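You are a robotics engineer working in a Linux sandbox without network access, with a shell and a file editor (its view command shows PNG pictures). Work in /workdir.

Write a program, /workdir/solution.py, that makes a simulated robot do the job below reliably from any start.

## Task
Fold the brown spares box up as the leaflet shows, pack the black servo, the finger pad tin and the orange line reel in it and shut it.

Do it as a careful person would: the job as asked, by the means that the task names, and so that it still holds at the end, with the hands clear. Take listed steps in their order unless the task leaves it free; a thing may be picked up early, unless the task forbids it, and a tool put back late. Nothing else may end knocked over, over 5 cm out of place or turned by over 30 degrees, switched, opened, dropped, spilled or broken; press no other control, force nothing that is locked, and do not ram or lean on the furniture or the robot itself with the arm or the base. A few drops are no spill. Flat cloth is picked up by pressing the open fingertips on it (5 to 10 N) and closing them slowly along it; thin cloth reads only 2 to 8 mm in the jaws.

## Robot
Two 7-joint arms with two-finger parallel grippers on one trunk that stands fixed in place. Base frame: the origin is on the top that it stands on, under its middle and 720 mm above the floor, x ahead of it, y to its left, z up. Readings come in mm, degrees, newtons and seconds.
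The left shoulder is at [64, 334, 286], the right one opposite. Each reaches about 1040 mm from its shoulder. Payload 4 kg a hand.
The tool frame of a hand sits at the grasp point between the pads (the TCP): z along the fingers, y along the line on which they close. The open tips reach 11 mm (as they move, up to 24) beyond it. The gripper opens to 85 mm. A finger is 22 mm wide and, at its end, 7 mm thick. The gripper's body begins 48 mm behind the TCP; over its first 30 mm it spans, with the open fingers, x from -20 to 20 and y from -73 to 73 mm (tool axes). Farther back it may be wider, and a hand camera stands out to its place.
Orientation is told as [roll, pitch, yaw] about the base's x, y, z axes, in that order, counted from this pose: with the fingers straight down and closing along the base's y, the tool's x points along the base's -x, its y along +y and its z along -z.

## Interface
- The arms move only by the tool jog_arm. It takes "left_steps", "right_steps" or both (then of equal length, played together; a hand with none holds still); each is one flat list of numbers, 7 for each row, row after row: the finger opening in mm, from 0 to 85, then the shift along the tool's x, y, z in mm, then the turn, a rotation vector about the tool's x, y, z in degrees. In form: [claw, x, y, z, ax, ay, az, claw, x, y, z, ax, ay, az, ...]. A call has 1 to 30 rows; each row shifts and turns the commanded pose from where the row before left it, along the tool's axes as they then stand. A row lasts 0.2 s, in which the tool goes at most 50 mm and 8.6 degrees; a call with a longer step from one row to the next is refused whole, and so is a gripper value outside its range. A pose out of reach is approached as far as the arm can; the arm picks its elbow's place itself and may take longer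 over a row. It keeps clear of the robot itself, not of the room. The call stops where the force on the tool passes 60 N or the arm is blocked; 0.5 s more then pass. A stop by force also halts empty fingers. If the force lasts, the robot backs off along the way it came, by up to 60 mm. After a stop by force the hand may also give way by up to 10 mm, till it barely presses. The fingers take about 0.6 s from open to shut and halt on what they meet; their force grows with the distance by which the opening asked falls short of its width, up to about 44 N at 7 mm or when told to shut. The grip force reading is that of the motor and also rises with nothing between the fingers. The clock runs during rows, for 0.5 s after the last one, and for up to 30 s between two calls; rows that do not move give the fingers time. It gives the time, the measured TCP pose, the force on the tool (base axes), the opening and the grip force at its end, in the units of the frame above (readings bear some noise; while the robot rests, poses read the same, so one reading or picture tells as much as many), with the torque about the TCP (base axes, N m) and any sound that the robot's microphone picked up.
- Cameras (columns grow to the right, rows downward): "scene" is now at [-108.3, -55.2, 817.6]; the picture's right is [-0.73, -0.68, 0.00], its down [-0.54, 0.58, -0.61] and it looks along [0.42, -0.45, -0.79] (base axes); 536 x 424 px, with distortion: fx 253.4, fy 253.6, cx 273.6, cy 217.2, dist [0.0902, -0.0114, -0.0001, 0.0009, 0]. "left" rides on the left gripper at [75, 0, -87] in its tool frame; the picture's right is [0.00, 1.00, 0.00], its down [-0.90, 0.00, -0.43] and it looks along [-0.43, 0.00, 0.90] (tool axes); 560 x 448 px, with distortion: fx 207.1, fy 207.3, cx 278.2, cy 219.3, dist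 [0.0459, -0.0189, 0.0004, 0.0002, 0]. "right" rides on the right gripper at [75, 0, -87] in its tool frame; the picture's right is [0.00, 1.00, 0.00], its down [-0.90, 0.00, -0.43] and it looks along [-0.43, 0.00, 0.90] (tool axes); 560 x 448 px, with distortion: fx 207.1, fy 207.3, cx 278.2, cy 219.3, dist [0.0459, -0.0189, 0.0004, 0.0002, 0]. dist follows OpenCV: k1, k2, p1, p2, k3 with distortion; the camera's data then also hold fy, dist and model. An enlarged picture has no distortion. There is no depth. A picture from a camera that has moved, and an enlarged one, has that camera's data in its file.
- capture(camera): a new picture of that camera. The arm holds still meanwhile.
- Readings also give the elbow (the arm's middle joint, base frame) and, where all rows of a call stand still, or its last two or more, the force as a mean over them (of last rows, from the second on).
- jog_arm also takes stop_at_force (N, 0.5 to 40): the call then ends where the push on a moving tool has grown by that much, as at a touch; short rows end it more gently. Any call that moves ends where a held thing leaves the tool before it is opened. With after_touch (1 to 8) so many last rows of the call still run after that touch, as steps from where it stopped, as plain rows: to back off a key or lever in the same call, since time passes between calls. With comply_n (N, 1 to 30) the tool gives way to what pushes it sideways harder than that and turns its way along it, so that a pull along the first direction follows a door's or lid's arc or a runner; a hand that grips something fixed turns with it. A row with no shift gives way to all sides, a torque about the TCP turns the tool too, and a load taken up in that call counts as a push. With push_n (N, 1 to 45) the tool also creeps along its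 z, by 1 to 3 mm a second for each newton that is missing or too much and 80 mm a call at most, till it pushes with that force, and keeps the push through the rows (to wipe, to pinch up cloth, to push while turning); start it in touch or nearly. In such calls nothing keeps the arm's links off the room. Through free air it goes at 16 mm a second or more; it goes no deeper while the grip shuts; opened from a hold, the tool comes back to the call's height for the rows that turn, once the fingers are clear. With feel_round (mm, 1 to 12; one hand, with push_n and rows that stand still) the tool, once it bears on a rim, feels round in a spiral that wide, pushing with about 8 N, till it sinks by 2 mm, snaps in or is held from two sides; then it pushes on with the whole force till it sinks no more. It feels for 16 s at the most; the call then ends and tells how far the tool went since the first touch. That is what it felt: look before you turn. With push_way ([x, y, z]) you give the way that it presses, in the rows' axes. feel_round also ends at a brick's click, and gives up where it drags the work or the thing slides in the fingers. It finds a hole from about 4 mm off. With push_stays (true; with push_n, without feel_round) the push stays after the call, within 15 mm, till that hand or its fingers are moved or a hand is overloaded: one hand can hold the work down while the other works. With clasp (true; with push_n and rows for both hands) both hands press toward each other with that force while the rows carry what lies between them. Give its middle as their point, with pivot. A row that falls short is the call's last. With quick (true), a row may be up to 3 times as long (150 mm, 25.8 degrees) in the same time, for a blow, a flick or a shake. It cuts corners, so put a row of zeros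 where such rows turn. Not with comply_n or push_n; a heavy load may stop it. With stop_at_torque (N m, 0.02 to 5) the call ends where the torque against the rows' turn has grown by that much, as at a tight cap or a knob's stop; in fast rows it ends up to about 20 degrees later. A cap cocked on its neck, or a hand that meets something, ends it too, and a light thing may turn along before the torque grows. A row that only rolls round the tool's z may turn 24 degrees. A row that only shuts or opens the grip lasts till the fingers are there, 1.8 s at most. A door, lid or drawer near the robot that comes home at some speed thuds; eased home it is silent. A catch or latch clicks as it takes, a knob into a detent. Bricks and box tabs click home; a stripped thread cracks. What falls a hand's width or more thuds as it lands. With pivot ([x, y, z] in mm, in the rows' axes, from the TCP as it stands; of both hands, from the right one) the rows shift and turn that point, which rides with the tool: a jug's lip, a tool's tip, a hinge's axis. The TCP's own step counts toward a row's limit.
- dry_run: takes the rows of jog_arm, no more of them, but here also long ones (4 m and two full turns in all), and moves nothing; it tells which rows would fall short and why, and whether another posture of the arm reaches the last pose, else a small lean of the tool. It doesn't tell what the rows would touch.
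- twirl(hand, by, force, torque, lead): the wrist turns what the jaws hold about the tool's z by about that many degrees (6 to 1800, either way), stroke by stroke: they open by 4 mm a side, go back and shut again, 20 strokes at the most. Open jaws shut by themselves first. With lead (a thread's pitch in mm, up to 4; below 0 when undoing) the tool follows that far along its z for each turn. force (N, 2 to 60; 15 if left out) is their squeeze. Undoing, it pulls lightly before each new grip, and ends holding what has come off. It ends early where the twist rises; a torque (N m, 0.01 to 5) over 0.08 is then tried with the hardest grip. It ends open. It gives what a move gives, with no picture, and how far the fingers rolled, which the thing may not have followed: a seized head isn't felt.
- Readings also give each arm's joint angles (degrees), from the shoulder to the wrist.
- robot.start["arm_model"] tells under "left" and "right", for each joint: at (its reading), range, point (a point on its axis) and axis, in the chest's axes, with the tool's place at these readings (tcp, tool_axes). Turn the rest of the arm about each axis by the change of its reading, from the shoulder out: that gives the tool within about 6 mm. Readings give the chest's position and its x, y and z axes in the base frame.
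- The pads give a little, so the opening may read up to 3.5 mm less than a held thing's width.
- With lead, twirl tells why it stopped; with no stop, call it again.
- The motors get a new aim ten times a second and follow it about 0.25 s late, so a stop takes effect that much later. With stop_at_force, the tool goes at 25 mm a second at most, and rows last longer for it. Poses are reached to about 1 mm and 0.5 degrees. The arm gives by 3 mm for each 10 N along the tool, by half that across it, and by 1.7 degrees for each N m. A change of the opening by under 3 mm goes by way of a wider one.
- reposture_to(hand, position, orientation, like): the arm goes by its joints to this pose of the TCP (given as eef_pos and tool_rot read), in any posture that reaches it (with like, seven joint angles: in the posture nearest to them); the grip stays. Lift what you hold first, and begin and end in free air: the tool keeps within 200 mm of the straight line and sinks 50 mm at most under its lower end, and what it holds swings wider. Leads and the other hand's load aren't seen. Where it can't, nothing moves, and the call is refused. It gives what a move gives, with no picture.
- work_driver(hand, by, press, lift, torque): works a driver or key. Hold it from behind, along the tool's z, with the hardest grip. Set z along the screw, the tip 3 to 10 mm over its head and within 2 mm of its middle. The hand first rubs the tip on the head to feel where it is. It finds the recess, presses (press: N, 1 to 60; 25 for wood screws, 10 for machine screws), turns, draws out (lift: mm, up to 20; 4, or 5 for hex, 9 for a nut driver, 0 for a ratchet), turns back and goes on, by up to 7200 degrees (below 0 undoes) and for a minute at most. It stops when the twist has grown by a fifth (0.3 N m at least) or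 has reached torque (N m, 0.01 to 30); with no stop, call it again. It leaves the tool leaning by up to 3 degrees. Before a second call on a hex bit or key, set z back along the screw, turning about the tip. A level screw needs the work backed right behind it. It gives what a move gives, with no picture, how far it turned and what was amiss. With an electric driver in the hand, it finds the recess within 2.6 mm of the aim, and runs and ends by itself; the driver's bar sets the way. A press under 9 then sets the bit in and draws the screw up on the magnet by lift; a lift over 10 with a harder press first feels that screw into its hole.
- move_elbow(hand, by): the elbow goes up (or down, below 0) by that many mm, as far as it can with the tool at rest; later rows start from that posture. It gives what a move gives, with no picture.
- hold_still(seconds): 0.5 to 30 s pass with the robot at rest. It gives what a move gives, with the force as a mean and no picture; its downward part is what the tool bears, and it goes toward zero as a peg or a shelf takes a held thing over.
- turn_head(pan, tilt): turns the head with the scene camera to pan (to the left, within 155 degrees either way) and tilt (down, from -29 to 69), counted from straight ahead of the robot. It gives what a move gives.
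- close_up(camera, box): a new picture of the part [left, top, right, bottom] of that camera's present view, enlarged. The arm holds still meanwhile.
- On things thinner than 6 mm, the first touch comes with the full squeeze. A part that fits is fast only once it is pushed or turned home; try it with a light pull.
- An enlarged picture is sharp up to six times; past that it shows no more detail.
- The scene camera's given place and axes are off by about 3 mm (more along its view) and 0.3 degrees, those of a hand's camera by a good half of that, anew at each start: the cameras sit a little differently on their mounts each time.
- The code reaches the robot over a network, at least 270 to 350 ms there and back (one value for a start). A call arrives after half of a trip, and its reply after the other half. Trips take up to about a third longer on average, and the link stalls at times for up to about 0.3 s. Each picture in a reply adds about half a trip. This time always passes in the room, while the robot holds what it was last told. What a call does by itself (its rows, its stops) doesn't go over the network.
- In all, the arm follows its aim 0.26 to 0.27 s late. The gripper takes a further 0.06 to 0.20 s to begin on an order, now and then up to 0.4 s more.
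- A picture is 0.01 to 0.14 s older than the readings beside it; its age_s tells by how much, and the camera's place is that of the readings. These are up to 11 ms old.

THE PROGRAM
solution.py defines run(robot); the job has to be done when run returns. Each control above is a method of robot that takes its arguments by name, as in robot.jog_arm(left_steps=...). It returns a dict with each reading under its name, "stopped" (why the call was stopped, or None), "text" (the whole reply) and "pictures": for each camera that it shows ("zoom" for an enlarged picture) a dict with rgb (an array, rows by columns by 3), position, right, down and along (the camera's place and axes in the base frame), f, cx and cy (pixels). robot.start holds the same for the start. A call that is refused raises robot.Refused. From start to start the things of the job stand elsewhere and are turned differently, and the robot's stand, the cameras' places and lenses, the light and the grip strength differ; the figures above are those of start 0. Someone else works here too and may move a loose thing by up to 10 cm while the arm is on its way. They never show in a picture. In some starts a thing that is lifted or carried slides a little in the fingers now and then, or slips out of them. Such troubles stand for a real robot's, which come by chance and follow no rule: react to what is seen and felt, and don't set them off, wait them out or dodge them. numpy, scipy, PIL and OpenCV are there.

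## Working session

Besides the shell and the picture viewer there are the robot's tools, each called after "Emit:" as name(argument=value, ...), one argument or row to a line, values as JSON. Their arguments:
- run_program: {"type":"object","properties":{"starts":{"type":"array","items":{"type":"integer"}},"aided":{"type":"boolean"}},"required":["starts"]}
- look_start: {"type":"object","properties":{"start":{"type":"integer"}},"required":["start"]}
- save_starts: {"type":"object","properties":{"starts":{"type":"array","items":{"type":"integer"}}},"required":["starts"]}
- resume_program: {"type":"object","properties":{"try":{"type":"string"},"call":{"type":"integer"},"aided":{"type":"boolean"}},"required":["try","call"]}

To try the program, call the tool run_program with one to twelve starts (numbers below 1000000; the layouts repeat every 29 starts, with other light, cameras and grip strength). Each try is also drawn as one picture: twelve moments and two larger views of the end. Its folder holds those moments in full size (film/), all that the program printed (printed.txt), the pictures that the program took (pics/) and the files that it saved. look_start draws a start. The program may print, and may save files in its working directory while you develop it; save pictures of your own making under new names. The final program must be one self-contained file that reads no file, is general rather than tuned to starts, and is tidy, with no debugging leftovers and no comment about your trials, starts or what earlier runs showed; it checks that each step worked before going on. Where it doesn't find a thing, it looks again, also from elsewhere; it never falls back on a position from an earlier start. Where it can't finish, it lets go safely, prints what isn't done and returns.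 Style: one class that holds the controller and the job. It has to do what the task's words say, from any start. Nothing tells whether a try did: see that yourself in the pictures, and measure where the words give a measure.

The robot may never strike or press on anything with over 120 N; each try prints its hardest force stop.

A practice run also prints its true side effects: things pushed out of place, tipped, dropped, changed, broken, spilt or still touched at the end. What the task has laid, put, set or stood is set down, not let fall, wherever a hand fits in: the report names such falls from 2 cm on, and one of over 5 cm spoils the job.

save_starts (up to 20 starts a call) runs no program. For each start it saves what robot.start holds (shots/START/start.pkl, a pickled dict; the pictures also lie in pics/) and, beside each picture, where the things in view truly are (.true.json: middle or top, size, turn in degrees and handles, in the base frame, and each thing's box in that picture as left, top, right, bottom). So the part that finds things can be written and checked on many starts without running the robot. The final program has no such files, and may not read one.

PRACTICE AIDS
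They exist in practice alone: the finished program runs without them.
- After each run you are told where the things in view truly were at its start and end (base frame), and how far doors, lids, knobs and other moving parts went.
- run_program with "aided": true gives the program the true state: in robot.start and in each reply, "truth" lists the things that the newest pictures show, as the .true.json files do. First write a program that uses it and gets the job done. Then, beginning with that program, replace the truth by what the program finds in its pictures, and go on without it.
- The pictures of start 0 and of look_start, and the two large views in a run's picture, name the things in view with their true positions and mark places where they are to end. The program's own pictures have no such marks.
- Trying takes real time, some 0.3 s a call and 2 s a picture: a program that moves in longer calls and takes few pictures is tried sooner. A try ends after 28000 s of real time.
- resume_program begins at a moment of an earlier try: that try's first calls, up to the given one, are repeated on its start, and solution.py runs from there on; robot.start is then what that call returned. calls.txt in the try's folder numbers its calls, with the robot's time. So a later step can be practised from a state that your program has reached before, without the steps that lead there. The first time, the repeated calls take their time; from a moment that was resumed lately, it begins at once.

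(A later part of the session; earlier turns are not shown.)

```bash
cd /workdir; ls; wc -l src/*.py dev/*.py; cat dev/mk.sh
```

```text
__pycache__
dev
pics
runs
shots
solution.py
src
start0
   132 src/a_head.py
    20 src/b_init.py
   275 src/c_plan.py
   287 src/d_see.py
   224 src/e_move.py
   142 src/f_carry.py
   144 src/g_drag.py
   107 src/g_place.py
   227 src/h_fold.py
    95 src/i_job.py
    83 dev/base.py
    27 dev/calls.py
   163 dev/devjob.py
    25 dev/e1.py
     6 dev/e10.py
    15 dev/e11.py
    13 dev/e12.py
    26 dev/e13.py
    25 dev/e14.py
    34 dev/e2.py
    11 dev/e20.py
    11 dev/e21.py
    12 dev/e3.py
    25 dev/e4.py
    28 dev/e5.py
    16 dev/e6.py
    25 dev/e7.py
    16 dev/e8.py
    13 dev/e9.py
    13 dev/e9f.py
    33 dev/fake.py
    33 dev/kin.py
     8 dev/last.py
    37 dev/maps.py
    13 dev/off.py
    32 dev/ortho.py
    34 dev/replay.py
    11 dev/sheet.py
  2441 total
#!/bin/bash
# mk.sh eN [run call] : build experiment (with the state saved after that call of that run)
cd /workdir; cat src/*.py dev/devjob.py dev/$1.py > solution.py
if [ -n "$2" ]; then python - $2 $3 >> solution.py <<'P'
import sys,glob,pickle,base64
f=open(glob.glob(f'/workdir/runs/{sys.argv[1]}*')[0]+'/states.pkl','rb')
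while 1:
    n,s=pickle.load(f)
    if n==int(sys.argv[2]): break
print('STATE =',repr(base64.b64encode(pickle.dumps(s))))
P
fi
python -m py_compile solution.py
```

```bash
cd /workdir; cat src/a_head.py src/b_init.py src/c_plan.py
```

```text
"""Folds the spares box, packs the servo, the tin and the reel in it and shuts it.

Lengths are in mm, angles in degrees, forces in N. The box frame has its origin in the
middle of the box floor, x to the right, y toward the lid and z up.
"""
import itertools
from collections import namedtuple

import cv2
import numpy as np
from scipy.spatial.transform import Rotation

X, Y, Z = np.eye(3)
DOWN = np.diag([-1.0, 1.0, -1.0])
HANDS = ("left", "right")
OTHER = {"left": "right", "right": "left"}

# Arm and hand. Balls are x, y, z, radius in the tool frame; the first four are the fingers.
UPPER_ARM, FOREARM, WRIST_TO_TCP = 421.0, 314.0, 309.5
TIP = np.array([11.0, 6.3, 24.2])
HAND_BALLS = np.array([
    (0, 3, 12, 13), (0, -3, 12, 13), (0, 3, -8, 15), (0, -3, -8, 15),
    (0, 20, -28, 20), (0, -20, -28, 20), (0, 42, -58, 24), (0, -42, -58, 24),
    (0, 0, -62, 26), (0, 0, -105, 43), (77, 0, -95, 24), (-40, 0, -95, 25), (0, 0, -155, 45),
    (50, 0, -152, 31), (0, 0, -205, 46), (0, 0, -258, 47), (0, 0, -310, 50)], float)
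BALL_SPREAD = np.array([.5, -.5, .5, -.5, .45, -.45, .12, -.12] + [0] * 9)

# The leaflet stands as an A: half its length, half its foot, how far its ridge is set back, and its height.
LEAFLET = (210.0, 96.5, 45.0, 265.0)

# How far things stand out from the upper part of the back wall, and how high a hand waits over the card.
PEGS, HOVER = 120.0, 60.0

# The things to pack: name -> (width in the jaws, radius that it takes up, height).
SERVO, REEL, TIN = "black servo", "orange line reel", "finger pad tin"
ITEMS = {SERVO: (39.0, 32.0, 20.0), TIN: (49.0, 24.5, 19.0), REEL: (50.0, 25.0, 19.0)}
ITEM_COLOURS = {SERVO: ("purple", .12), REEL: ("orange", .12), TIN: ("white", .3)}
SERVO_BLOCKS = ((20, -18.5, 18.5), (27, 8, 10.5))

# Newtons for each mm that a hand gives way, downward and sideways.
STIFF_DOWN, STIFF_SIDE = 2.4, 1.65

# The blank: panel -> (parent, a point of its crease, direction away from the parent, outline).
CARD = 3.0
PANELS = {
    "floor": (None, (0, 0), (0, 1), [(-91.5, -96.5), (91.5, -96.5), (91.5, 96.5), (-91.5, 96.5)]),
    "front wall": ("floor", (0, -96.5), (0, -1), [(-93, -96.5), (-93, -145.7), (93, -145.7), (93, -96.5)]),
    "wall top": ("front wall", (0, -145.7), (0, -1), [(-91, -145.7), (-88.5, -152.3), (88.5, -152.3), (91, -145.7)]),
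    "inner wall": ("wall top", (0, -152.3), (0, -1), [(-88.5, -152.3), (-86, -199.2), (86, -199.2), (88.5, -152.3)]),
    "back wall": ("floor", (0, 96.5), (0, 1), [(-91.5, 96.5), (91.5, 96.5), (91.5, 145.9), (-91.5, 145.9)]),
    "lid": ("back wall", (0, 145.9), (0, 1), [(-88, 145.9), (88, 145.9), (88, 329), (-88, 329)]),
    "lid flap": ("lid", (0, 329), (0, 1), [(-83, 329), (83, 329), (72, 371), (-72, 371)]),
}
for _name, _s in (("right", 1), ("left", -1)):
    for _panel, _parent, _point, _out, _outline in (
            ("side", "floor", (91.5, 0), (1, 0), [(91.5, -93.3), (140.7, -93.3), (140.7, 93.3), (91.5, 93.3)]),
            ("front ear", _name + " side", (116.5, -93.3), (0, -1),
             [(94.5, -93.3), (94.5, -153), (128, -153), (138.5, -133), (138.5, -93.3)]),
            ("back ear", _name + " side", (116.5, 93.3), (0, 1),
             [(94.5, 93.3), (138.5, 93.3), (138.5, 130), (128, 149.5), (94.5, 149.5)]),
            ("lid wing", "lid", (87.5, 250), (1, 0),
             [(87.5, 152), (103, 156), (117, 167), (126, 182), (129, 197), (129, 307), (87.5, 323)])):
        PANELS[f"{_name} {_panel}"] = (_parent, (_s * _point[0], _point[1]), (_s * _out[0], _out[1]),
                                       [(_s * x, y) for x, y in _outline][::_s])

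# Each panel as points along its edges, on both faces.
PANEL_POINTS = {
    name: np.array([(*point, z) for a, b in zip(outline, outline[1:] + outline[:1]) for z in (0, CARD)
                    for point in np.linspace(a, b, int(np.hypot(*np.subtract(a, b)) / 50) + 1, endpoint=False)])
    for name, (_, _, _, outline) in PANELS.items()}

# The folds in the leaflet's order; within a stage the order is free.
STAGES = (("right side", "left side"), ("right front ear", "left front ear", "right back ear", "left back ear"),
          ("front wall",), ("right lid wing", "left lid wing", "lid flap"), ("back wall",), ("lid",))
TRAY = ("right side", "left side", "right front ear", "left front ear", "front wall", "wall top", "inner wall")

# The angles at which a step leaves the panels that it moves.
FOLDED = {"front wall": dict.fromkeys(TRAY, 90), "lid flap": {"lid flap": 58}, "back wall": {"back wall": 24, "lid": 5},
          "lid": dict.fromkeys(("back wall", "lid", "lid flap"), 90)}
for _name in ("right", "left"):
    _ears = _name + " front ear", _name + " back ear"
    FOLDED[_name + " side"] = {_name + " side": 85, **dict.fromkeys(_ears, -37)}
    FOLDED.update({_ear: {_ear: 86} for _ear in _ears}, **{_name + " lid wing": {_name + " lid wing": 100}})

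# How far a flap is bent over and for how many rows it is held there, and the least angle at which a panel counts as folded.
OVERBEND = {"side": (161, 0), "wing": (176, 7), "flap": (110, 0)}
LEAST_ANGLE = {"side": 68, "ear": 45, "front wall": 75, "wing": 72, "flap": 35, "back wall": 11, "lid": 80}

# Where the things go in the box frame: clear of the wings, of the flap and of the finger that holds the floor.
PACKED = {SERVO: (0, 50, CARD), TIN: (-34, -6, CARD), REEL: (34, -6, CARD)}

# The fingertips' way behind the lid: y, z, and how far above them the lid's end lies on the fingers.
BEHIND_LID = np.array([
    (350, 180, 0), (348, 38, 0), (321, 38, 24), (296, 94, 24), (258, 140, 24), (209, 175, 24),
    (154, 192, 24), (93, 190, 0), (50, 175, 0), (24, 146, 0), (22, 110, 0), (44, 78, 0), (68, 63, 0)], float)

# Where a hand is told to be, how wide, and the longest shift in a row on the way there.
Aim = namedtuple("Aim", "p R width step", defaults=(0.0, 45.0))


def vec(*parts):
    return np.array(parts, float)


def unit(v):
    return v / np.maximum(np.linalg.norm(v, axis=-1, keepdims=True), 1e-9)


def turn(axis, angle):
    """Rotation matrices about an axis; axis and angle may be stacks."""
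    return Rotation.from_rotvec(unit(np.asarray(axis, float)) * np.radians(angle)[..., None]).as_matrix()


def dot(a, b):
    return (a * b).sum(-1)


def apply(R, v):
    return (R @ v[..., None])[..., 0]


def wrap(angle):
    return (angle + 180) % 360 - 180


def heading_of(axes):
    return np.degrees(np.arctan2(axes[1, 0], axes[0, 0]))


class Setback(Exception):
    """A step did not work out this time."""


class BoxJob:
    """Controls both arms and does the job."""

    def __init__(self, robot):
        self.robot = robot
        self.reply = start = robot.start
        self.chest, self.arm_model = np.array(start["chest position"]), start["arm_model"]
        self.shoulder = {hand: self.chest + vec(*self.arm_model[hand]["point"][0][:2], 0) for hand in HANDS}
        self.head = head = np.array(start["pictures"]["scene"]["position"])
        self.posts = [(s * (1, 1, 0), s, 52) for s in self.shoulder.values()]
        self.posts += [(vec(0, 0, 0), vec(0, 0, 90), 50), (vec(-10, 0, 110), vec(35, 0, 110), 40),
                       (vec(0, 0, 110), head * .7, 25), (head * .7, head, 45)]
        self.radii = np.r_[HAND_BALLS[:, 3], [47] * 3, [52] * 4]
        self.table = self.leaflet = self.place = None
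        self.shaped = None, None
        self.angles, self.items, self.steps, self.scores, self.done = {}, {}, {}, {}, []
        self.carrying = self.pinching = None
        self.guesses, self.clicks = [{}], 0
        self.aim = {hand: Aim(*self.pose(hand), min(start[hand + "_gripper_width"], 85.0)) for hand in HANDS}
    # ------------------------------------------------------------------ room and clearance

    def posture(self, hand, p, R):
        """The wrist, the elbow and the tool's roll at these tool poses, and how far the arm is inside its joint ranges."""
        shoulder, tool = self.shoulder[hand], R[..., 2]
        wrist = p - WRIST_TO_TCP * tool
        span = wrist - shoulder
        length = np.linalg.norm(span, axis=-1)
        ahead = unit(span * (1, 1, 0))
        bend = np.clip((UPPER_ARM ** 2 + length ** 2 - FOREARM ** 2) / (2 * UPPER_ARM * length), -1, 1)
        tilt = np.pi / 2 - np.arcsin(span[..., 2] / length) - np.arccos(bend)
        elbow = shoulder + UPPER_ARM * (np.sin(tilt)[..., None] * ahead + np.cos(tilt)[..., None] * Z)
        fore = unit(wrist - elbow)
        hinge = unit(np.cross(fore, tool))
        swing = np.degrees(np.arccos(np.clip(dot(hinge, np.cross(Z, ahead)), -1, 1)))
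        pitch = np.degrees(np.arccos(np.clip(dot(fore, tool), -1, 1)))
        roll = np.degrees(np.arctan2(dot(hinge, R[..., 0]), -dot(hinge, R[..., 1])))
        ease = np.minimum.reduce([length - 258, 712 - length, 2 * (112 - pitch), 2 * (pitch - 6), 95 - swing,
                                  165 - np.abs(roll), 3 * (np.degrees(tilt) + 2)])
        return wrist, elbow, roll, ease

    def arm_shape(self, hand, p, R, width=0.0):
        """Balls that fill the arm at these tool poses, and how far it is inside its joint ranges."""
        wrist, elbow, _, ease = self.posture(hand, p, R)
        share = vec(.25, .5, .75, 1)[:, None]
        balls = np.concatenate([self.hand_balls(p, R, width),
                                wrist[..., None, :] + share * (elbow - wrist)[..., None, :],
                                elbow[..., None, :] + share[:3] * (self.shoulder[hand] - elbow)[..., None, :]], -2)
        return balls, ease

    def leaflet_gap(self, points):
        """Distance of points from the A-shaped leaflet."""
        half, foot, lean, top = LEAFLET
        local = (points - self.leaflet[0]) @ self.leaflet[1]
        y, z = np.abs(local[..., 1] - lean), local[..., 2]
        foot = np.where(local[..., 1] < lean, foot + lean, foot - lean)
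        slope = np.hypot(foot, top)
        across = (y * top + (z - top) * foot) / slope
        beyond = np.maximum(((z - top) * top - y * foot) / slope, 0)
        side = np.where(beyond > 0, np.hypot(across, beyond), across)
        end = np.abs(local[..., 0]) - half
        return np.where((side > 0) & (end > 0), np.hypot(side, end), np.maximum(side, end))

    def trunk_gap(self, points):
        """Distance of points from the camera mast and the feet of both arms."""
        gaps = []
        for a, b, radius in self.posts:
            t = np.clip(dot(points - a, b - a) / dot(b - a, b - a), 0, 1)
            gaps.append(np.linalg.norm(points - a - t[..., None] * (b - a), axis=-1) - radius)
        return np.minimum.reduce(gaps)

    def table_gaps(self, points):
        """Distances of points inside the table's edges; the last edge is the open one at the robot."""
        return self.table[:, 2] - points[..., :2] @ self.table[:, :2].T

    def room_gap(self, hand, balls):
        """Least distance of an arm from the leaflet, the walls, the table top and the trunk.

        Fingertips that work at the table's level also have to be inside its open edge.
        """
        n = len(HAND_BALLS)
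        gap = self.leaflet_gap(balls) - self.radii - 8
        gap[..., :n + 4] = np.minimum(gap[..., :n + 4], self.trunk_gap(balls[..., :n + 4, :]) - self.radii[:n + 4])
        gap[..., 4:] = np.minimum(gap[..., 4:], balls[..., 4:, 2] - self.radii[4:])
        keep, edges = np.minimum(self.radii[:, None], self.table_gaps(self.shoulder[hand])[:3] - 40), self.table_gaps(balls)
        edges[..., 1] -= np.clip(1.5 * (balls[..., 2] - 420), 0, PEGS)
        gap[..., 0] = np.minimum(gap[..., 0], np.where(balls[..., 0, 2] < 20, edges[..., 0, 3], 99))
        return np.minimum(gap, (edges[..., :3] - keep).min(-1)).min(-1)

    def ball_gap(self, a, b):
        """Least distance between two sets of arm balls."""
        n = a.shape[-2]
        square = dot(a, a)[..., :, None] + dot(b, b)[..., None, :] - 2 * a @ np.swapaxes(b, -1, -2)
        return (np.sqrt(np.maximum(square, 0)) - self.radii[:n, None] - self.radii[:n]).min((-1, -2))

    @staticmethod
    def panel_frames(angles):
        """For each panel, the turn and shift that take it from the flat blank to its folded place."""
        frames = {"floor": (np.eye(3), np.zeros(3))}
        for name, (parent, point, out, _) in PANELS.items():
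            if parent:
                R0, t0 = frames[parent]
                R, pivot = turn(np.cross((*out, 0), Z), angles.get(name, 0.0)), vec(*point, CARD / 2)
                frames[name] = R0 @ R, t0 + R0 @ (pivot - R @ pivot)
        return frames

    def card_gap(self, balls, angles, skip=()):
        """Least distance of arm balls, given in the box frame, from the panels that stand up."""
        gap = np.full(balls.shape[:-2], 999.0)
        for name, (R, t) in self.panel_frames(angles).items():
            if name not in skip and np.abs(R - np.eye(3)).max() > .05:
                outline = np.array(PANELS[name][3])
                low, high = vec(*outline.min(0), 0), vec(*outline.max(0), CARD)
                local = (balls - t) @ R
                away = np.linalg.norm(local - np.clip(local, low, high), axis=-1)
                gap = np.minimum(gap, (away - self.radii[:balls.shape[-2]]).min(-1))
        return gap

    @staticmethod
    def hand_balls(p, R, width=0.0):
        local = HAND_BALLS[:, :3] + np.multiply.outer(width, np.outer(BALL_SPREAD, Y))
        return p[..., None, :] + local @ np.swapaxes(R, -1, -2)

    # ------------------------------------------------------------------ ways to hold and to push

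    @staticmethod
    def tool_turn(heading, lean):
        """Tool axes with the camera toward heading and the wrist leant along the vector lean, by its length."""
        lean = np.asarray(lean, float)
        tilt = np.radians(np.stack([-lean[..., 1], lean[..., 0], 0 * lean[..., 0]], -1))
        return Rotation.from_rotvec(tilt).as_matrix() @ turn(Z, np.asarray(heading) + 180.0) @ DOWN

    def tool_turns(self, heading, x, y):
        """The same for arrays of headings and of leans toward x and y."""
        heading, x, y = np.broadcast_arrays(heading, x, y)
        return self.tool_turn(heading.ravel(), np.c_[x.ravel(), y.ravel()]).reshape(*heading.shape, 3, 3)

    @staticmethod
    def keyed(keys, **more):
        """Ways of one hand with the poses that are checked for clearance, picked from its paths."""
        return dict(more, p=np.stack([p[:, k] for (p, _), k in keys], 1), R=np.stack([R[:, k] for (_, R), k in keys], 1))

    @staticmethod
    def tip_offset(R, out=None):
        """From the spot that the shut fingertips touch to the TCP: on a floor, or on an edge that faces out."""
        corners = R @ (TIP * [(1, 1, 1), (1, -1, 1), (-1, 1, 1), (-1, -1, 1)]).T
        offset = -R[..., 2] * TIP[2]
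        offset[..., 2] = -corners[..., 2, :].min(-1)
        if out is not None:
            offset = offset - out * (dot(offset, out) + (out @ corners).min(-1))[..., None]
        return offset

    def holds(self, spots, angles, count=260, most=30):
        """A fixed random choice of ways to press on these spots of the card."""
        rng = np.random.default_rng(1)
        n = count * 4
        spot = np.array(spots, float)[rng.integers(len(spots), size=n)]
        way, size = rng.uniform(0, 2 * np.pi, n), most * np.sqrt(rng.uniform(0, 1, n))
        R = self.tool_turn(rng.integers(8, size=n) * 45.0, size[:, None] * np.stack([np.cos(way), np.sin(way)], 1))
        p = spot + self.tip_offset(R)
        free = np.flatnonzero(self.card_gap(self.hand_balls(p, R), angles) > 5)[:count]
        return dict(spot=spot[free], p=p[free, None], R=R[free, None], cost=(size[free] / 12) ** 2)

    def pair_up(self, push, hold, angles, skip, line=None):
        """A step: its pushes, its holds, and how well each push goes with each hold."""
        if push["R"].ndim == 3:
            push["R"] = np.repeat(push["R"][:, None], push["p"].shape[1], 1)
        pushing = self.hand_balls(push["p"], push["R"], push.get("width", 0))
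        holding = self.hand_balls(hold["p"], hold["R"])
        gap = np.array([self.ball_gap(balls, holding).min(1) for balls in pushing])
        gap = np.minimum(gap, 10 + 3 * self.card_gap(pushing, angles, skip).min(1)[:, None])
        cost = push["cost"][:, None] + hold["cost"]
        if line is not None:
            off = np.abs(dot(push["spot"][:, None] - hold["spot"], line))
            gap, cost = np.where(off <= 25, gap, -99), cost + (off / 15) ** 2
        return dict(push=push, hold=hold, gap=gap, cost=cost)

    def flap_step(self, name, angles):
        """Ways to lift a long flap by its edge and to fold it right over."""
        parent, point, out, outline = PANELS[name]
        point, out = vec(*point, 0), vec(*out, 0)
        along = np.cross(Z, out)
        depth = (np.array(outline) @ out[:2]).max() - point @ out
        stations = np.linspace(-1, 1, 5) * (36 if "wing" in name else 60 if "side" in name else 45)
        station, flip, lean = np.array(list(itertools.product(stations, (0, 180), (-24, -12, 0, 12, 24)))).T
        R = self.tool_turn(np.degrees(np.arctan2(out[1], out[0])) + flip, lean[:, None] * along[:2] + out[:2])
        spot = point + station[:, None] * along
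        keys = np.array([(depth + 12) * out + 60 * Z, (depth + 12) * out + Z, -(depth - 9) * out + 8 * Z, -(depth - 12) * out + 75 * Z])
        push = dict(spot=spot, R=R, p=(spot + self.tip_offset(R, out))[:, None] + keys,
                    depth=depth + 0 * lean, cost=(lean / 12) ** 2 + (station / 60) ** 2)
        spots = [point + s * along - d * out + CARD * Z for s in stations for d in (120, 140, 155, 164)]
        return self.pair_up(push, self.holds(spots, angles), angles, [name], along)

    def ear_step(self, name, angles):
        """Ways to sweep an ear round its crease.

        The flat of the fingers turns with the ear and leans back, so that the tips push it low down;
        pushed higher, it would tip the side in and dig into the card under it.
        """
        side, end = np.sign(PANELS[name][1])
        flip, (outward, endward) = np.repeat((0, 180), 7), np.array(2 * [
            (4, 2), (1, 10), (11, 6), (9, -3), (2, 19), (12, 18), (2, 29)]).T
        ear = np.linspace(-58, 160, 15)
        R = self.tool_turns(flip[:, None] + side * end * np.clip(ear, 5, 55), side * outward[:, None], end * endward[:, None])
        ear = np.radians(ear)[:, None]
        along = np.cos(ear) * end * Y - np.sin(ear) * side * X
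        ahead = -np.cos(ear) * side * X - np.sin(ear) * end * Y
        rise = 42 * R[..., 2] / R[..., 2, 2, None] * (1, 1, 0)
        flat, edge = np.abs(dot(R[..., 0], ahead)), np.abs(dot(R[..., 1], ahead))
        lead = TIP[0] * flat + np.maximum(TIP[1] * edge, 19 * edge + dot(rise, ahead)) + CARD / 2
        radius = 42 - dot(rise, along) * np.clip(ear[:, 0] - 1, 0, 1)
        path = vec(side * 91.5, end * 93.3, 5.5) + radius[..., None] * along - lead[..., None] * ahead + self.tip_offset(R)
        nudge = vec(side * 93, end * 72, 28) + self.tip_offset(R[:, 0], side * X)
        push = self.keyed([((path, R), k) for k in (0, 0, 7, 14)] + [((nudge[:, None], R), 0)], path=path, turns=R,
                          cost=(outward / 9) ** 2 + ((endward - 8) / 9) ** 2)
        push["p"][:, 0] += 62 * Z
        spots = [(x, y, CARD) for x in (-45, 0, 45) for y in (-70, -35, 0, 35, 70)]
        return self.pair_up(push, self.holds(spots, angles), angles, [name, PANELS[name][0]])

    def front_step(self, angles):
        """Ways to lift the front strip, roll it over the ears and push it home from inside."""
        station, flip, lean = np.array(list(itertools.product((-15, 0, 15), (-90, 90), (-21, -14, -7, 0, 7, 14, 21)))).T
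        leans = np.repeat(lean, 5)[:, None] * X[:2] + np.outer(np.tile((-1, -1, -1, -1, 4), len(lean)), Y[:2])
        R = self.tool_turn(np.repeat(flip, 5), leans).reshape(-1, 5, 3, 3)
        spot = station[:, None] * X
        keys = vec((0, -222, 60), (0, -222, 1), (0, -52, 56), (0, -52, 20), (0, -76, 8))
        push = dict(spot=spot, R=R, p=spot[:, None] + self.tip_offset(R) + keys, cost=(lean / 9) ** 2)
        spots = [(x, y, CARD) for x in (-30, -15, 0, 15, 30) for y in (60, 75, 86)]
        return self.pair_up(push, self.holds(spots, angles), angles, ["front wall", "wall top", "inner wall"], X)

    def back_step(self, angles):
        """Ways to pinch a wing and to raise the lid by it, which creases the back wall."""
        side, flip, back = np.array(list(itertools.product((-1, 1), (90, -90), (-8, 4, 16)))).T
        side, flip, back, late = [np.repeat(a, 3) for a in (side, flip, back)] + [np.tile((-16, -4, 8), len(side))]
        wall = np.array([0, 13, 26, 39, 52, 64, 76, 56, 36])
        R = self.tool_turns(flip[:, None], 0, back[:, None] + (late - back)[:, None] * wall / 76)
        wall = np.radians(wall)[:, None]
        R = np.array([turn(np.cos(wall) * Y + np.sin(wall) * Z, -9 * s) for s in side]) @ R
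        pads = (96.5 + 180 * np.cos(wall) - 28 * np.sin(wall)) * Y + (1.5 + 180 * np.sin(wall) + 28 * np.cos(wall)) * Z
        path = pads + 83 * side[:, None, None] * X - 11 * R[..., 2], R
        push = self.keyed([(path, k) for k in (0, 0, 3, 6)], path=path[0], turns=R, width=36.0,
                          cost=((back - late - 18) / 12) ** 2 + ((back - 6) / 12) ** 2)
        push["p"][:, 0] += 60 * Z
        hold = self.holds([(x, -60, CARD) for x in (-40, 0, 40)], angles, 120, 24)
        return self.pair_up(push, hold, angles, ["right lid wing", "left lid wing"])

    def lid_step(self, angles):
        """Ways to push the back wall home from behind and to fold the lid over,
        while the other hand backs the front wall and then guides the flap in."""
        heading, back, aside = np.array([
            (heading, back, aside) for heading in (62, 90, 118, -90) for back in ((10, 18, 26) if heading > 0 else (24,))
            for aside in (-20, -10, 0, 10, 20)]).T
        R = self.tool_turns(heading[:, None], aside[:, None], back[:, None] + np.zeros(len(BEHIND_LID)))
        marks = BEHIND_LID[:, :2] @ (Y, Z) - np.outer(np.tan(np.radians(back)), BEHIND_LID[:, 2])[..., None] * Y
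        behind = marks + self.tip_offset(R, Y), R
        R = self.tool_turns(heading[:, None], aside[:, None], vec(24, 14, 4))
        clamp = vec(0, 93, 53) - TIP[2] * R[..., 2] + TIP[1] * np.abs(R[..., 2:, 1]) * Z, R
        keys = [(behind, k) for k in (0, 1, 7, 9, 10)] + [(clamp, 0), (clamp, 2)]
        push = self.keyed(keys, cost=(aside / 11) ** 2 + ((back - 18) / 14) ** 2 + 4 * (np.abs(heading) != 90))
        (push["behind"], push["behind turns"]), (push["clamp"], push["clamp turns"]) = behind, clamp
        heading, aside = np.array(list(itertools.product((-90, 90), (-24, -12, 0, 12, 24)))).T
        R = self.tool_turns(heading[:, None], aside[:, None], np.outer(-22 - 14 * (heading > 0), (1, 0)))
        front = vec((0, -98, 32), (0, -83, 55.5)) + self.tip_offset(R, -Y), R
        hold = self.keyed([(front, k) for k in (0, 0, 0, 0, 0, 1, 1)], cost=(aside / 14) ** 2 + (heading > 0) * 5)
        return self.pair_up(push, hold, {**angles, "back wall": 0}, ["lid flap", "right lid wing", "left lid wing"])

    def rate_step(self, step, place, enough=-99.0):
        """The best way to do a step with the box at this place: score, pushing hand, push and hold."""
        origin, axes = place
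        push, hold = step["push"], step["hold"]
        best = (-99.0, None, None, None)
        for hand in HANDS:
            pushing, ease = self.arm_shape(hand, origin + push["p"] @ axes.T, axes @ push["R"], push.get("width", 0))
            can_push = ease.min(1)
            i = np.flatnonzero(can_push > enough)
            can_push = np.minimum(can_push[i], self.room_gap(hand, pushing[i]).min(1)) if len(i) else i
            if not len(i) or can_push.max() <= enough:
                continue
            holding, ease = self.arm_shape(OTHER[hand], origin + hold["p"] @ axes.T, axes @ hold["R"])
            j = np.flatnonzero(ease.min(1) > enough)
            if not len(j):
                continue
            can_hold = np.minimum(ease[j], self.room_gap(OTHER[hand], holding[j])).min(1)
            gap = np.minimum(np.minimum(can_push[:, None], can_hold), step["gap"][np.ix_(i, j)])
            cost = step["cost"][np.ix_(i, j)]
            score = np.minimum(gap, 35) - cost
            a, b = np.unravel_index(np.argsort(-score, axis=None)[:24], score.shape)
            apart = np.minimum(self.ball_gap(pushing[i[a]], holding[j[b]]).min(1),
                               self.ball_gap(pushing[i[a], 0], holding[j[b], 0] + HOVER * Z)) - 10
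            score = np.minimum(np.minimum(gap[a, b], apart), 35) - cost[a, b]
            k = np.argmax(score)
            if score[k] > best[0]:
                best = (score[k], hand, i[a[k]], j[b[k]])
        return best
```

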